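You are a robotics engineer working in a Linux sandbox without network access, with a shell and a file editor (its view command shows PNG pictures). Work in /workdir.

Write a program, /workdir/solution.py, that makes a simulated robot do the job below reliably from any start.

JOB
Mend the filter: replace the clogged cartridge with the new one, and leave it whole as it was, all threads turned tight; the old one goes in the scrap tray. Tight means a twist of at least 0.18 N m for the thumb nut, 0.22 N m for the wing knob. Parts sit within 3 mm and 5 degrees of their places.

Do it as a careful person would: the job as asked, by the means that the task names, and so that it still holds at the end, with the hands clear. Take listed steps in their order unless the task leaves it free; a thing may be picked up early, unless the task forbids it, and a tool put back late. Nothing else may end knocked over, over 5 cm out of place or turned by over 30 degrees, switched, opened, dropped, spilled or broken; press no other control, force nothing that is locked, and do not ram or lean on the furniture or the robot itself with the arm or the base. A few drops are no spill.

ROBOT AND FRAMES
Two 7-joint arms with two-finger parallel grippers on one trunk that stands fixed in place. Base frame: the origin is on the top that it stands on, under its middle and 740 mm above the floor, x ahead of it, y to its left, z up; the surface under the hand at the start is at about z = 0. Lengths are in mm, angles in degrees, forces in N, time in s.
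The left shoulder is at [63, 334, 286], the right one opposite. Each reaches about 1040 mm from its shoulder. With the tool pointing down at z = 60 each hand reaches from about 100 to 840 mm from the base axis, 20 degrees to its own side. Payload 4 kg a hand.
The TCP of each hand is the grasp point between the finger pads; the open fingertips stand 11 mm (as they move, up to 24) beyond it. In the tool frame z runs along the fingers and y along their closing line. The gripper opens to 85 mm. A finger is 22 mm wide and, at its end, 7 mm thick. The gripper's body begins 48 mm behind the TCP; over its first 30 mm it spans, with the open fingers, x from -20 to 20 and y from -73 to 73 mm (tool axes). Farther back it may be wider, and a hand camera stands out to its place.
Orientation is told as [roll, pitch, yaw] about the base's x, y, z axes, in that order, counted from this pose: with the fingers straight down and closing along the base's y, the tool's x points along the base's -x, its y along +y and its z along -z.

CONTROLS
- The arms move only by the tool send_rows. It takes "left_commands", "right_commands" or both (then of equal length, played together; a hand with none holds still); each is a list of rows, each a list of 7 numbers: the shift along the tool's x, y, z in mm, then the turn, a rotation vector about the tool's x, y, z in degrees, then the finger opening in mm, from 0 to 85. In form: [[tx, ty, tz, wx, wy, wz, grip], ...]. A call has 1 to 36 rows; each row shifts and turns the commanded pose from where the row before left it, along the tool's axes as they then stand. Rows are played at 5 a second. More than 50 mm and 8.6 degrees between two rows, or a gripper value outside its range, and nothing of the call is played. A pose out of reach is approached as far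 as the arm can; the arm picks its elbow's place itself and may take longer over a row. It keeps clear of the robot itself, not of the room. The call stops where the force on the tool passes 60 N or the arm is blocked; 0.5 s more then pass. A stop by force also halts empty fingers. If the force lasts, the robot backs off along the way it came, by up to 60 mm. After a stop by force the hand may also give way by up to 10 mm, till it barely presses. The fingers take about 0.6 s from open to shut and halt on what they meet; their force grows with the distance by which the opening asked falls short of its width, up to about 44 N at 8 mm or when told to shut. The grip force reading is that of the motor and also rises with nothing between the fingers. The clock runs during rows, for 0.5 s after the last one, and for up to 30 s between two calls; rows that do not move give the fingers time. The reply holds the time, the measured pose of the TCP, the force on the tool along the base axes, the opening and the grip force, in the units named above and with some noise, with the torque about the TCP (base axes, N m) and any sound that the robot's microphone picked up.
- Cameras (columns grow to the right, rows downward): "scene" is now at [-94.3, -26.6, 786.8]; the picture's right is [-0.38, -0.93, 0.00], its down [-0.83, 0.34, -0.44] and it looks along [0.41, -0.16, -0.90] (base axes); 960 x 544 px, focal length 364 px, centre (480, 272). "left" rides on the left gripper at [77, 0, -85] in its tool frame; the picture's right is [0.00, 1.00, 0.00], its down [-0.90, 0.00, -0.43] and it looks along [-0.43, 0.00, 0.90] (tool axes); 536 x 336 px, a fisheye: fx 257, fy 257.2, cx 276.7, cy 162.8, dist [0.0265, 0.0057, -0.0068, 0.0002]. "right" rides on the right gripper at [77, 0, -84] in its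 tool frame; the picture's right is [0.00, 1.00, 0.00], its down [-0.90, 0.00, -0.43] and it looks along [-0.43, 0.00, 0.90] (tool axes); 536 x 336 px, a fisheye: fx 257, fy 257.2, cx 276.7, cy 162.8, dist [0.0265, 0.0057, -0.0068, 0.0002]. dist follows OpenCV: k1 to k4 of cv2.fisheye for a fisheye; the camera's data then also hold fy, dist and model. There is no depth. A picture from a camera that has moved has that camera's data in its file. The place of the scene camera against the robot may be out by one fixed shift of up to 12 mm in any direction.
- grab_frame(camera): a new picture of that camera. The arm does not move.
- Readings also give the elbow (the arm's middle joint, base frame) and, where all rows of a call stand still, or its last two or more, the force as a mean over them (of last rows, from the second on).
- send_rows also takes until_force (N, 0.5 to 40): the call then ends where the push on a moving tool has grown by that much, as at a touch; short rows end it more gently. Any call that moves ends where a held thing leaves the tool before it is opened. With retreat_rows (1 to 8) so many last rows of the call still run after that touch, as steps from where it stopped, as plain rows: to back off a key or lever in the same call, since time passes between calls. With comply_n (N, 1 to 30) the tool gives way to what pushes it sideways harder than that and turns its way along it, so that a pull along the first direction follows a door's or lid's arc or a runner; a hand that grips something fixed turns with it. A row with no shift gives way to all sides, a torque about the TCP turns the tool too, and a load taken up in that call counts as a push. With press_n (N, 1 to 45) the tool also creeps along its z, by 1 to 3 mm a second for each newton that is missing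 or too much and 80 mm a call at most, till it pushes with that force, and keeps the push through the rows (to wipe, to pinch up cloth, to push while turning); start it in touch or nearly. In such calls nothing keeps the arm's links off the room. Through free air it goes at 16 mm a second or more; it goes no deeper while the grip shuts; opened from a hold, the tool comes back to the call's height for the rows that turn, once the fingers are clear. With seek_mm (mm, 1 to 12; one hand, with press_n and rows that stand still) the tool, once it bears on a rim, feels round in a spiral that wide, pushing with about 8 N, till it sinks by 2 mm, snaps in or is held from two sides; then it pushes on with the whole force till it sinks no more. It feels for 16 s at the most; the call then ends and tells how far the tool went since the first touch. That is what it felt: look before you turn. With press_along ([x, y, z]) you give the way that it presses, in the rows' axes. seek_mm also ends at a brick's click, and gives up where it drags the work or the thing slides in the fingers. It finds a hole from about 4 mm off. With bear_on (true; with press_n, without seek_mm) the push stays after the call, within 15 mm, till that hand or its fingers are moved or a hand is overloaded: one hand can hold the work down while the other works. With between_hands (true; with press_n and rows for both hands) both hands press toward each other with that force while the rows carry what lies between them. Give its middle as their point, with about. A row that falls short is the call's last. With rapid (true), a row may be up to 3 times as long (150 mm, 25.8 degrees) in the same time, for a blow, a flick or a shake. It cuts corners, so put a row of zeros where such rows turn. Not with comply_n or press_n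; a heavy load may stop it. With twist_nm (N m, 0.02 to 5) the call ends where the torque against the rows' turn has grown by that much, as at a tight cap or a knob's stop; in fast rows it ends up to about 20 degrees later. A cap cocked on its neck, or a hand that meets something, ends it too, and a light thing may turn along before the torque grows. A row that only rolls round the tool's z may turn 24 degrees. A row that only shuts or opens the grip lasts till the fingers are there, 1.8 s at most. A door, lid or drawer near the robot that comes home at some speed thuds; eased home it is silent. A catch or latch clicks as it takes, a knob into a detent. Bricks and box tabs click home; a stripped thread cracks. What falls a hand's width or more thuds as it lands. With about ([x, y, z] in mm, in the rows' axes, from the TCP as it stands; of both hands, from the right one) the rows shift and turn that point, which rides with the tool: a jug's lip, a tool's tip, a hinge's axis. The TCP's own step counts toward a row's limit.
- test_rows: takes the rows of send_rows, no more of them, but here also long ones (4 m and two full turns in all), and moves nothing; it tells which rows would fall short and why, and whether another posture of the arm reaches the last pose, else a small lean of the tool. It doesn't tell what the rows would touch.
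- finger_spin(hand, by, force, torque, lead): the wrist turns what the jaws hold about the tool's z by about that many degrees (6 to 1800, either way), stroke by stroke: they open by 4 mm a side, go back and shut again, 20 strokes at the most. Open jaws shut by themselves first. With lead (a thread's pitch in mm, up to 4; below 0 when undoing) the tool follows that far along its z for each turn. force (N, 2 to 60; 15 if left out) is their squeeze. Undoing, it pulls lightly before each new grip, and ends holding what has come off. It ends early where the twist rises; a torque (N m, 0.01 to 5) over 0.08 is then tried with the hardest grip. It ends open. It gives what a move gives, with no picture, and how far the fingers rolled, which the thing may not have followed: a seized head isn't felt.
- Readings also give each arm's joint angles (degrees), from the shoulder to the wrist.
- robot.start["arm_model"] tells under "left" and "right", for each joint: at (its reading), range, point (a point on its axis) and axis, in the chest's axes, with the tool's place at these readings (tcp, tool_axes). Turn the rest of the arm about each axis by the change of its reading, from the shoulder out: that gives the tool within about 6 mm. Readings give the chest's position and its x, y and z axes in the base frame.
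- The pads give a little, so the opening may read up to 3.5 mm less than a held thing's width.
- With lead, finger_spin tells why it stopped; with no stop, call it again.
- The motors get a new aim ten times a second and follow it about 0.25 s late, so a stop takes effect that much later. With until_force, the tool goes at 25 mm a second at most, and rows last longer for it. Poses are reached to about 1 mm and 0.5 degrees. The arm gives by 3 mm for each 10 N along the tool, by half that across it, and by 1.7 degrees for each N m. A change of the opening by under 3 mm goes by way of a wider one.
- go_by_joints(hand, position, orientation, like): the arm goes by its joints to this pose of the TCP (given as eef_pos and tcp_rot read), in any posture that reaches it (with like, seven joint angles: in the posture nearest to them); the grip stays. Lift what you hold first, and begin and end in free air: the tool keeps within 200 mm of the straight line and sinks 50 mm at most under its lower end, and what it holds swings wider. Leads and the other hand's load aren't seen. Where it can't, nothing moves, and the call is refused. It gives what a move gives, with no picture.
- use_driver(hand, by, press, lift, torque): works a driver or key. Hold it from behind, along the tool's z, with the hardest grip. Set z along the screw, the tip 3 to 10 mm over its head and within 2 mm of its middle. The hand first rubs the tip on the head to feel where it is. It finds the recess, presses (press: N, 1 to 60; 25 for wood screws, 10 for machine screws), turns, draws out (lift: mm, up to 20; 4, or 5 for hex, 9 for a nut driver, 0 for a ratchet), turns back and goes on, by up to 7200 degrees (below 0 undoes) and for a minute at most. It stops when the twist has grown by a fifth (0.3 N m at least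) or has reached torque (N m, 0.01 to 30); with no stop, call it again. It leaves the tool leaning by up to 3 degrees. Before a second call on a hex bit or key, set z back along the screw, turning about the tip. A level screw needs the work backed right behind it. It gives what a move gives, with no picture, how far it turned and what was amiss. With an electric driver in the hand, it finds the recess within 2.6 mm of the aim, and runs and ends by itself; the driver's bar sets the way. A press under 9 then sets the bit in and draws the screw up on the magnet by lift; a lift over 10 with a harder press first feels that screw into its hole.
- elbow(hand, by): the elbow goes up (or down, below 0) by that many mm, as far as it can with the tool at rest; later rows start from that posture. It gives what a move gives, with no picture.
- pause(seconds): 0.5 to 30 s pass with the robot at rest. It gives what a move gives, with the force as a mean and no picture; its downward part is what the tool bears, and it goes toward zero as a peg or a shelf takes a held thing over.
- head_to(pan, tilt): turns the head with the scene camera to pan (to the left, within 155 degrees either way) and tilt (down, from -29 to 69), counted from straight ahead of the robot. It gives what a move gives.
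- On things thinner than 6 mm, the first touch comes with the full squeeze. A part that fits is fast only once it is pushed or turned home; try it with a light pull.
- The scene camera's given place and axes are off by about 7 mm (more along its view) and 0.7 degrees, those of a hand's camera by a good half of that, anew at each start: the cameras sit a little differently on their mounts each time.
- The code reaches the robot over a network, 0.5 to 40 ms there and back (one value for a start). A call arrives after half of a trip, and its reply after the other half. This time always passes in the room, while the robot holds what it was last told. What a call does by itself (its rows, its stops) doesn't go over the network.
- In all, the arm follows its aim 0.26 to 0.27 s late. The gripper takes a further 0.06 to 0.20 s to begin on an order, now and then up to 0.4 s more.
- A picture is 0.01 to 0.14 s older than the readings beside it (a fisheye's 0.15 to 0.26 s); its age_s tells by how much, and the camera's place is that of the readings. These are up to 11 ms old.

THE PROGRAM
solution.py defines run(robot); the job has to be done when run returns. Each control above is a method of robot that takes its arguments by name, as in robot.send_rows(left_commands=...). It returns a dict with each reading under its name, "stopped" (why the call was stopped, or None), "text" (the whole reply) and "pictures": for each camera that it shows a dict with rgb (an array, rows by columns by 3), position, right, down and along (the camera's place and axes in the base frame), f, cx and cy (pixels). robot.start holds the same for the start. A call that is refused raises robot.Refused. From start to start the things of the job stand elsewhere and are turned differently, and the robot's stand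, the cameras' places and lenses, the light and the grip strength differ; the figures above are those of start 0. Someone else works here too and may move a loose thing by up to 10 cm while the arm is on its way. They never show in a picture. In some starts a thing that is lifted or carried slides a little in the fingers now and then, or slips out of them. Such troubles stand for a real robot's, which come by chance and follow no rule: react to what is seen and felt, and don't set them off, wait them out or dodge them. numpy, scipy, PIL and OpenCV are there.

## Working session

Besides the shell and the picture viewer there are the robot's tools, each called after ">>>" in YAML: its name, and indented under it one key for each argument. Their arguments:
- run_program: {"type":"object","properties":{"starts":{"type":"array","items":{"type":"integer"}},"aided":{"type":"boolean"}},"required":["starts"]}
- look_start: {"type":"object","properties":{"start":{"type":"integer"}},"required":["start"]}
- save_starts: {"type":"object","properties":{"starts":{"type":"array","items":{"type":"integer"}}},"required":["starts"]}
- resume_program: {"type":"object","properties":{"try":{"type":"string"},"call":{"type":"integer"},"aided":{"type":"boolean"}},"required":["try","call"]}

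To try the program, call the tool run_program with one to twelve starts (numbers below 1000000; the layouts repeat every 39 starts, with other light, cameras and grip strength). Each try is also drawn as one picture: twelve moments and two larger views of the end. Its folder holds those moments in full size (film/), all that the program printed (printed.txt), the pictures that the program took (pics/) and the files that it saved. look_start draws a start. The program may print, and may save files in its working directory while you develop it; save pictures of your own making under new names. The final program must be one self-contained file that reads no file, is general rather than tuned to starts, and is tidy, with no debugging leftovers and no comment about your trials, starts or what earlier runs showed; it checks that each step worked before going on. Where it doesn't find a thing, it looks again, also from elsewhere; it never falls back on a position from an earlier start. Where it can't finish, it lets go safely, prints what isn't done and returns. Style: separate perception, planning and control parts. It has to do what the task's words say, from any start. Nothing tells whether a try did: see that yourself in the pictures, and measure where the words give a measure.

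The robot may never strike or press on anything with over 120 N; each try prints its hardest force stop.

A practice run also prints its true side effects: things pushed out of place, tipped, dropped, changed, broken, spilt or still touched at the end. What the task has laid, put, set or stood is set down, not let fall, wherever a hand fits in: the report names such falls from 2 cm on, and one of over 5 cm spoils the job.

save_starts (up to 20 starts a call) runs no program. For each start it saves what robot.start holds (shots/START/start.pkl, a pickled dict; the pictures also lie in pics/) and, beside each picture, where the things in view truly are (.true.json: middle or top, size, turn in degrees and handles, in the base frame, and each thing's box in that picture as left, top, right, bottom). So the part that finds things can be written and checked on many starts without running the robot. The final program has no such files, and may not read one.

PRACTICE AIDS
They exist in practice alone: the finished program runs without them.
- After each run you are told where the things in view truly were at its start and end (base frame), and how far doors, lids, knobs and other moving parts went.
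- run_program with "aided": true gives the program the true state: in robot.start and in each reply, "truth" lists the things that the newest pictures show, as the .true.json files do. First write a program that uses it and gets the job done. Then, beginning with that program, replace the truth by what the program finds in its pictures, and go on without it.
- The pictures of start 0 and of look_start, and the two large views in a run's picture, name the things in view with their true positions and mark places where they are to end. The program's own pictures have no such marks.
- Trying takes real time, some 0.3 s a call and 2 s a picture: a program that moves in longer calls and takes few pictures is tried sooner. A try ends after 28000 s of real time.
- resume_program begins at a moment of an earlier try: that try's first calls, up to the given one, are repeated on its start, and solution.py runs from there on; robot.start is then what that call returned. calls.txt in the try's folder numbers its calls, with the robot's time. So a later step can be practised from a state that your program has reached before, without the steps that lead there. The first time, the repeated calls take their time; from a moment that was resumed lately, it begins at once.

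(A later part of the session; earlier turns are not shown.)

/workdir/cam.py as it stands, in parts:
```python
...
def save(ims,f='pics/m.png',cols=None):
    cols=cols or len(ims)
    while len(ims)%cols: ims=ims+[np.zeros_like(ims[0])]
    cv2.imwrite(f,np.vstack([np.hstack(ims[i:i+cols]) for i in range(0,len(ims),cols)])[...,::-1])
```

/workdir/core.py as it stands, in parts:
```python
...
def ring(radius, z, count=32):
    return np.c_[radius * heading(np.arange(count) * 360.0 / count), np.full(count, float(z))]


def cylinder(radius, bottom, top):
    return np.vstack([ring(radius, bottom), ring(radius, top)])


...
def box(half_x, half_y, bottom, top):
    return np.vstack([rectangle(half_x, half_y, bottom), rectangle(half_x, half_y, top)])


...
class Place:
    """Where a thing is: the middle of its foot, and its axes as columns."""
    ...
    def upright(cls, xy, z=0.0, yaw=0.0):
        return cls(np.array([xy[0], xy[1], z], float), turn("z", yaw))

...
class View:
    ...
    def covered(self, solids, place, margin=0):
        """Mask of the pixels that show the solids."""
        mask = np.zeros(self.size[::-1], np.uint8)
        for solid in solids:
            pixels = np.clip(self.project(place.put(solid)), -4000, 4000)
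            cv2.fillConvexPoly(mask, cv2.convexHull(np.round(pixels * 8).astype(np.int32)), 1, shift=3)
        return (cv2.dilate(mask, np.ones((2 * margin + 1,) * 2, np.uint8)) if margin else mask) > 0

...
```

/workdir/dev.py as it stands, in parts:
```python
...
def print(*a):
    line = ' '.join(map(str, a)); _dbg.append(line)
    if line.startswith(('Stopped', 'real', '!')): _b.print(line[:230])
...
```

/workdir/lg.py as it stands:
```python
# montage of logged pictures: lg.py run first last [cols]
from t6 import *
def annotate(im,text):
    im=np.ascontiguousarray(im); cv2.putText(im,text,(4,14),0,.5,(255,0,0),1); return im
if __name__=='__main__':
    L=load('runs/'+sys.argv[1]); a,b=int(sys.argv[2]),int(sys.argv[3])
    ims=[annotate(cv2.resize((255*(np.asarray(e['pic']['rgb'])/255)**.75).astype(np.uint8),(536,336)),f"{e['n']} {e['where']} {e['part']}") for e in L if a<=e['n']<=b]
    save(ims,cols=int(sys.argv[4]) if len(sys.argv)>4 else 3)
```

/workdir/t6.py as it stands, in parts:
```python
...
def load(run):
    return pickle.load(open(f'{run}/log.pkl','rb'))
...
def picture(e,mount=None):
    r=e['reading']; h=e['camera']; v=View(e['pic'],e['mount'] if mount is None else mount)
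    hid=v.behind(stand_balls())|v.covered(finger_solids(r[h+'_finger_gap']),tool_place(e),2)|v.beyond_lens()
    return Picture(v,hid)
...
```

```bash
cd /workdir && cut -c1-170 runs/028_start2/debug.txt | grep -v "route to\|risen" | tail -75
```

```text
take off the bowl (174 s)
    [state2 saved after call 73]
  hand: scrap tray None None 0.00
    [call 81 t=185.6] in hand filter bowl: [ -0.8   0.4 -54.8   0. ] tcp z 126.8 gap 33.9
  hand: bowl [350.6 161.1] 150 0.99
take off the thumb nut (204 s)
    [state3 saved after call 95]
  hand: scrap tray None None 0.00
    [call 108 t=219.4] in hand thumb nut: [ -1.2   0.2 -20.2   0. ] tcp z 104.2 gap 25.3
    [call 134 t=310.0] MOVED thumb nut: [215.0, 0.0, 91.0] -> [215.0, 1.0, 94.0] tilt 0 yaw -68.0 [215.    0.7 114.3]
    [call 135 t=311.0] MOVED thumb nut: [215.0, 1.0, 94.0] -> [214.0, 1.0, 101.0] tilt 0 yaw -68.0 [214.8   0.7 121. ]
    [call 136 t=313.2] in hand thumb nut: [  0.6  -0.2 -19.6   0. ] tcp z 151.6 gap 23.6
  hand: thumb nut [ 156.  -157.3] 105 0.94
put the clogged cartridge in the scrap tray (332 s)
    [state4 saved after call 149]
  hand: scrap tray [ 270.6 -321.3] 90 0.51
    [call 162 t=349.9] in hand clogged cartridge: [-0.5  0.4 -6.6  0. ] tcp z 61.6 gap 54.5
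  hand: scrap tray [ 270.5 -317.1] 90 0.78
fit the new cartridge (373 s)
    [state5 saved after call 182]
  hand: new cartridge [ 299.9 -162.9] 3 0.98
  hand: new cartridge [ 300.  -162.9] 3 0.95
    [call 196 t=391.1] in hand new cartridge: [-1.1  0.5 -6.7  0. ] tcp z 66.7 gap 55.7
  new cartridge stops -0.1 over its place
turn the thumb nut tight (409 s)
    [state6 saved after call 211]
  hand: thumb nut [ 156.6 -157.8] 113 0.92
  hand: thumb nut [ 156.7 -157.2] 0 0.95
    [call 225 t=427.1] in hand thumb nut: [ -1.7   0.1 -19.8   0. ] tcp z 68.8 gap 24.9
  thumb nut stops 48.2 over its place
    [call 240 send_rows] stopped=stopped in row 4 (left hand): it sank and bears again, or is held from two sides; the commanded pose is now the measured one heard=None [
  thumb nut stops -0.3 over its place
  sunk 0.42 z [2.151e+02 2.000e-01 1.116e+02] F [ 1.3 -0.8  1.3] T [-0.05 -0.14 -0.02] gap 23.6 False
  sunk 1.04 z [ 2.155e+02 -2.000e-01  1.108e+02] F [ 0.8 -0.6  1. ] T [ 0.02 -0.19 -0.02] gap 23.5 False
  sunk 1.67 z [2.151e+02 1.000e-01 1.093e+02] F [-0.3 -1.9  0.9] T [ 0.03 -0.16 -0.05] gap 23.7 False
  sunk 2.29 z [215.6  -0.  109.4] F [-0.9 -1.9  1.4] T [-0.02 -0.11  0.01] gap 23.7 False
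  sunk 2.92 z [2.153e+02 1.000e-01 1.081e+02] F [-1.8 -2.3  1. ] T [-0.04 -0.02  0.  ] gap 23.6 False
  sunk 3.54 z [2.151e+02 2.000e-01 1.078e+02] F [-0.6 -0.8  1.8] T [ 0.05 -0.13 -0.01] gap 23.5 False
  sunk 4.17 z [2.151e+02 1.000e-01 1.081e+02] F [0.7 0.4 3.8] T [-0.05 -0.13 -0.05] gap 23.8 False
  sunk 4.79 z [2.146e+02 1.000e-01 1.063e+02] F [-2.2 -3.1  0.7] T [ 0.05 -0.04  0.04] gap 23.6 False
  sunk 5.42 z [215.1  -0.  105.4] F [-1.8 -1.3  0.5] T [ 0.09 -0.18 -0.01] gap 23.6 False
  sunk 6.04 z [ 2.152e+02 -1.000e-01  1.050e+02] F [-0.8 -2.2  2.3] T [ 0.11 -0.13  0.02] gap 23.8 False
  sunk 6.67 z [2.146e+02 1.000e-01 1.045e+02] F [-3.7  0.3  1.9] T [ 0.15 -0.08 -0.03] gap 23.8 False
  sunk 7.29 z [214.6   0.3 103.9] F [-1.8 -2.8 -0.5] T [ 0.03 -0.1  -0.06] gap 23.6 False
  sunk 7.60 z [215.2   0.6 103.5] F [0.8 1.9 0.4] T [-0.02 -0.03 -0.37] gap 23.5 True
  tight True after 4 gap 24.0 [ 0.02 -0.01  0.08]
fit the bowl (541 s)
    [state7 saved after call 272]
  hand: bowl [350.7 161.4] -25 0.99
  hand: bowl [350.6 161.6] 11 1.00
    [call 286 t=558.2] in hand filter bowl: [ -1.4   0.5 -54.1   0. ] tcp z 138.1 gap 31.9
  bowl stops -0.2 over its place
turn the wing knob tight (578 s)
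    [state8 saved after call 305]
  hand: wing knob [361.   27.9] 143 0.68
  hand: wing knob [361.1  27.5] 143 0.79
    [call 320 t=594.4] in hand wing knob: [ -0.3   0.2 -15.8   0. ] tcp z 67.8 gap 20.2
  wing knob stops 0.1 over its place
  sunk 0.25 z [215.    0.  149.6] F [-2.7  0.4 -1.4] T [-0.06 -0.02  0.03] gap 20.2 False
  sunk 0.75 z [214.   -0.7 147.6] F [-3.6 -0.9  0.3] T [-0.12  0.05  0.04] gap 20.1 False
  sunk 1.25 z [214.3  -0.4 148.3] F [-1.9 -0.4  4.5] T [-0.13 -0.02  0.02] gap 20.1 False
  sunk 1.75 z [ 2.146e+02 -2.000e-01  1.474e+02] F [-2.8 -1.   0.2] T [-0.03 -0.05  0.02] gap 20.1 False
  sunk 2.25 z [214.2  -0.6 146.8] F [-1.5 -2.3  0.2] T [-0.12 -0.06  0.01] gap 19.8 False
  sunk 2.75 z [2.149e+02 1.000e-01 1.463e+02] F [-0.9  1.6  2.7] T [-0.04 -0.1  -0.06] gap 20.1 False
  sunk 3.25 z [214.7  -0.7 145.6] F [-0.3 -2.6  2. ] T [-0.14 -0.12 -0.04] gap 19.9 False
  sunk 3.75 z [214.4  -0.3 145.1] F [ 0.8 -3.3  1.4] T [-0.01 -0.08  0.03] gap 19.9 False
  sunk 4.25 z [214.9  -0.  145.4] F [-1.3 -0.1  3.9] T [-0.04 -0.05  0.04] gap 20.0 False
  sunk 4.75 z [214.   -0.4 144.5] F [ 0.8 -4.9  3.2] T [-0.14 -0.09  0.01] gap 19.9 False
  sunk 5.25 z [214.3  -0.3 143.3] F [-2.2 -0.9  1.6] T [-0.14 -0.03  0.02] gap 20.1 False
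  sunk 5.75 z [214.1  -0.8 142.9] F [-2.5 -1.4  1.2] T [-0.14 -0.04  0.02] gap 20.2 False
  sunk 6.10 z [215.    0.9 142.6] F [-0.6 -0.6  0.4] T [ 0.02 -0.24 -0.23] gap 18.7 True
  tight True after 30 gap 18.6 [-0.05 -0.04  0.03]
draw back (715 s)
    [state9 saved after call 366]
real time 1143 calls 368
```

```bash
cd /workdir && python3 - <<'E'
from t6 import *
from lg import annotate
L={e['n']:e for e in load('runs/028_start0')}
ims=[annotate((255*(np.asarray(L[n]['pic']['rgb'])/255)**.75).astype(np.uint8),str(n)) for n in (303,306,310,317,320,326,207,241,299)]
save(ims,cols=3)
E
```

```text
(no output)
```

View /workdir/pics/m.png

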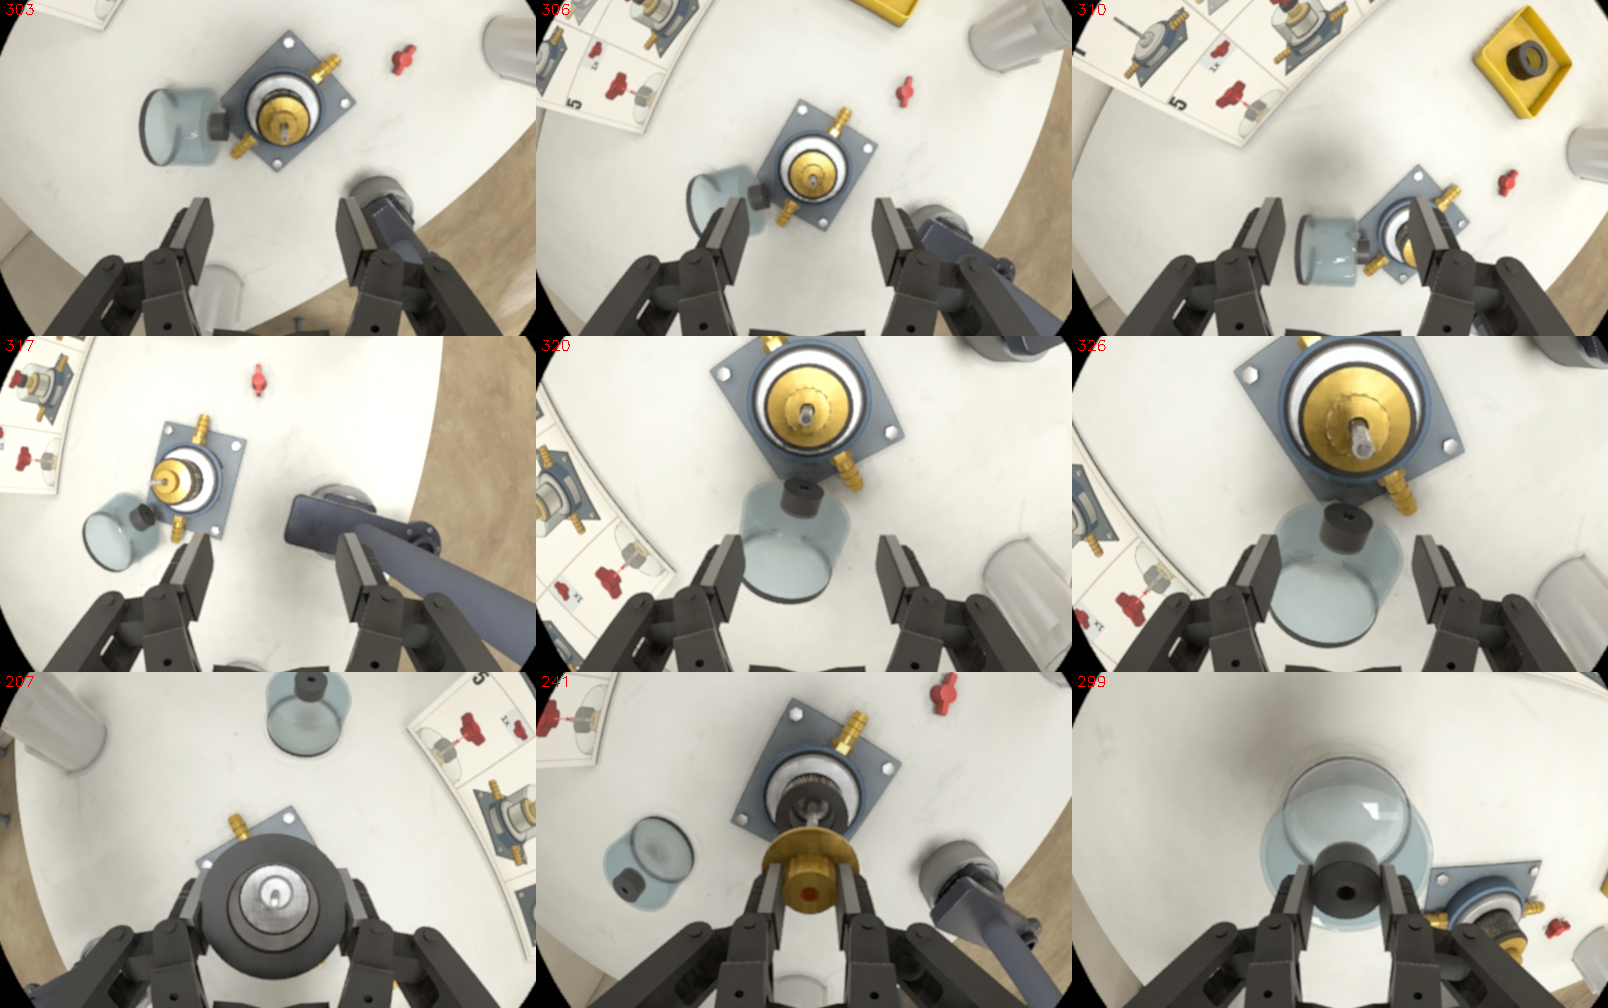

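```bash
cd /workdir && cat > t13.py <<'E'
from t6 import *
# colour samples: glass, plate, cartridge sides, boss, table
for run in sorted(glob.glob('runs/028_*')):
    L=[e for e in load(run) if e['camera']!='scene']
    acc={}
    for e in L:
        if e['held'] or not e['where'].startswith(('look','calib')): continue
        P=picture(e); C=P.colours; v=P.view; T=e['truth']
        blue=(C.balanced[...,2]-C.balanced[...,0])/(C.balanced[...,2]+C.balanced[...,0]+.06)
        def add(k,m):
            m=m&~P.hidden
            if m.sum()>30: acc.setdefault(k,[]).append(np.c_[C.light[m],blue[m],C.yellowness[m],C.redness[m]])
        b=T.get('filter bowl')
        if b and b['centre'][2]<50 and b['tilt']<2:
            pl=Place.upright(b['centre'])
            add('glass',v.covered([cylinder(38,8,62)],pl)&~v.covered([cylinder(20,66,90)],pl,2))
            add('boss',v.covered([cylinder(13,72,86)],pl))
        for k in ('new cartridge',):
            c=T.get(k)
            if c and c['centre'][2]<25:
                pl=Place.upright(c['centre'])
                add('newside',v.covered([cylinder(26,8,34)],pl)&~v.covered([ring(30,40)],pl,2))
                add('newtop',v.covered([ring(27,40)],pl)&~v.covered([ring(19,40)],pl,1))
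        if e['where'].startswith('calib'):
            k=T['wing knob']; pl=Place.upright(k['centre'],0,k['yaw'])
            add('plate',v.covered([box(70,60,0,4)],pl)&~v.covered([box(97,9,8,26),cylinder(52,0,120)],pl,3))
    print(run[5:])
    for k,a in acc.items():
        a=np.vstack(a); print('   %-8s'%k,*[f"{n} {np.percentile(a[:,i],[5,50,95]).round(2)}" for i,n in enumerate(('L','B','Y','R'))])
E
python3 t13.py; cat t11.py | head -40
```

```text
028_start0
   plate    L [0.3  0.44 0.99] B [0.03 0.07 0.08] Y [-0.04 -0.04 -0.02] R [-0.04 -0.03 -0.  ]
   newside  L [0.29 0.37 0.46] B [-0.1  -0.09 -0.06] Y [0.04 0.06 0.07] R [0.02 0.03 0.03]
   newtop   L [0.12 0.25 0.27] B [-0.03  0.    0.01] Y [-0.02 -0.01  0.02] R [-0.    0.    0.02]
   glass    L [0.41 0.57 0.69] B [0.02 0.04 0.09] Y [-0.03 -0.01  0.  ] R [-0.06 -0.03 -0.02]
   boss     L [0.06 0.17 0.27] B [-0.04 -0.01  0.02] Y [-0.02  0.    0.02] R [-0.    0.01  0.03]
028_start1
   newside  L [0.17 0.23 0.3 ] B [-0.1  -0.08 -0.06] Y [0.04 0.06 0.07] R [0.01 0.02 0.04]
   newtop   L [0.12 0.21 0.3 ] B [-0.02  0.01  0.02] Y [-0.02 -0.01  0.01] R [-0.01 -0.    0.01]
   plate    L [0.31 0.41 1.04] B [0.03 0.07 0.08] Y [-0.04 -0.04 -0.02] R [-0.04 -0.03 -0.  ]
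   glass    L [0.42 0.6  0.71] B [0.02 0.05 0.1 ] Y [-0.03 -0.01  0.01] R [-0.08 -0.04 -0.03]
   boss     L [0.11 0.18 0.3 ] B [-0.06 -0.01  0.03] Y [-0.03  0.    0.04] R [-0.01  0.01  0.02]
028_start2
   plate    L [0.35 0.45 1.  ] B [0.02 0.06 0.08] Y [-0.04 -0.04 -0.01] R [-0.03 -0.03 -0.01]
   newside  L [0.19 0.28 0.4 ] B [-0.09 -0.07 -0.05] Y [0.03 0.05 0.07] R [0.01 0.02 0.03]
   newtop   L [0.18 0.27 0.68] B [-0.01  0.    0.01] Y [-0.02 -0.01  0.01] R [-0.    0.    0.01]
   glass    L [0.42 0.56 0.73] B [0.04 0.05 0.1 ] Y [-0.03 -0.01 -0.01] R [-0.07 -0.04 -0.02]
   boss     L [0.06 0.18 0.26] B [-0.03 -0.    0.02] Y [-0.02 -0.    0.02] R [-0.    0.01  0.02]
028_start3
   newside  L [0.15 0.21 0.29] B [-0.09 -0.07 -0.04] Y [0.03 0.05 0.07] R [0.   0.02 0.03]
   newtop   L [0.26 0.3  0.34] B [-0.01  0.01  0.02] Y [-0.02 -0.01  0.01] R [-0.    0.    0.01]
   plate    L [0.33 0.43 1.03] B [0.03 0.07 0.08] Y [-0.05 -0.04 -0.02] R [-0.04 -0.03 -0.01]
   glass    L [0.43 0.58 0.68] B [0.04 0.06 0.1 ] Y [-0.03 -0.01 -0.  ] R [-0.07 -0.04 -0.03]
   boss     L [0.06 0.22 0.31] B [-0.02  0.01  0.03] Y [-0.03 -0.01  0.02] R [-0.01 -0.    0.01]
028_start4
   newtop   L [0.28 0.31 0.72] B [-0.01  0.01  0.02] Y [-0.02 -0.01  0.01] R [-0.01  0.    0.01]
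   plate    L [0.32 0.44 1.04] B [0.04 0.07 0.09] Y [-0.05 -0.04 -0.03] R [-0.04 -0.03 -0.  ]
   newside  L [0.17 0.25 0.34] B [-0.09 -0.06 -0.04] Y [0.03 0.05 0.07] R [0.01 0.01 0.02]
   glass    L [0.18 0.63 0.77] B [-0.02  0.06  0.11] Y [-0.04 -0.02  0.02] R [-0.08 -0.04 -0.01]
   boss     L [0.06 0.2  0.29] B [-0.04  0.01  0.03] Y [-0.03 -0.01  0.03] R [-0.01  0.    0.02]
028_start6
   newtop   L [0.23 0.33 0.78] B [-0.02  0.    0.01] Y [-0.02 -0.01  0.01] R [-0.    0.    0.01]
   plate    L [0.28 0.41 0.95] B [0.03 0.08 0.09] Y [-0.05 -0.04 -0.02] R [-0.04 -0.03 -0.01]
   newside  L [0.17 0.29 0.44] B [-0.09 -0.07 -0.02] Y [0.01 0.05 0.07] R [0.01 0.02 0.03]
   glass    L [0.44 0.55 0.63] B [0.04 0.05 0.09] Y [-0.03 -0.01 -0.  ] R [-0.07 -0.04 -0.03]
   boss     L [0.06 0.16 0.24] B [-0.03 -0.    0.02] Y [-0.02 -0.01  0.01] R [-0.    0.01  0.02]
from lg import *
print({k:v.get('size') for k,v in truths(0).items()})
def sized(P,make,p0,colour,xy,z,yaw=0):
    p=np.array(p0,float); v=np.array([*xy,yaw],float)
    for reach in (4,3,2):
        o=Outline(P,make(p),colour,P.hidden,lambda v:Place.upright(v,z,v[2])); o.match(v,reach); T,N=o.targets,o.normals
        def res(x):
            pts,n=P.view.contour(make(x[3:]),Place.upright(x,z,x[2]),0.5); u=P.view.project(Place.upright(x,z,x[2]).put(pts))
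            j=np.linalg.norm(T[:,None]-u,axis=2).argmin(1)
            return np.r_[((u[j]-T)*n[j]).sum(1),(x[3:]-p0)*.3,(x[2]-yaw)*.01]
        x=least_squares(res,np.r_[v,p],loss='soft_l1',f_scale=.4,diff_step=None,x_scale=1,max_nfev=8,jac=lambda x:np.array([(res(x+.05*d)-res(x-.05*d))/.1 for d in np.eye(len(x))]).T).x; v,p=x[:3],x[3:]
    return v,p,np.median(abs(res(x)))
models={'new cartridge':(lambda p:[cylinder(p[0],0,40)],[28.5],'black'),
 'bowl':(lambda p:[cylinder(p[0],p[1],88)],[17,72],'black'),
 'thumb nut':(lambda p:[cylinder(p[0],0,3),cylinder(12.5,0,19)],[24.5],'brass'),
 'wing knob':(lambda p:[np.vstack([ring(p[0],0),ring(p[1],24)]),np.vstack([box(p[2],p[3],p[4],24),box(p[5],p[3],p[4]+2,22)])],[11,9,20,3,8,22.5],'red')}
for run in sorted(glob.glob('runs/027_*')):
    for e in load(run):
        if e['where'].startswith('look') and e['part'] in models and not e['held']:
            t=e['truth'][{'bowl':'filter bowl'}.get(e['part'],e['part'])]
            if np.linalg.norm(np.subtract(t['centre'],tool_place(e).origin)[:2])>30 or e['n']>215: continue
            m,p0,c=models[e['part']]; v,p,r=sized(picture(e),m,p0,c,t['centre'][:2],0,t['yaw'])
            print(run[-1],e['n'],e['part'],v[:2]-t['centre'][:2],p,round(r,2))
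```

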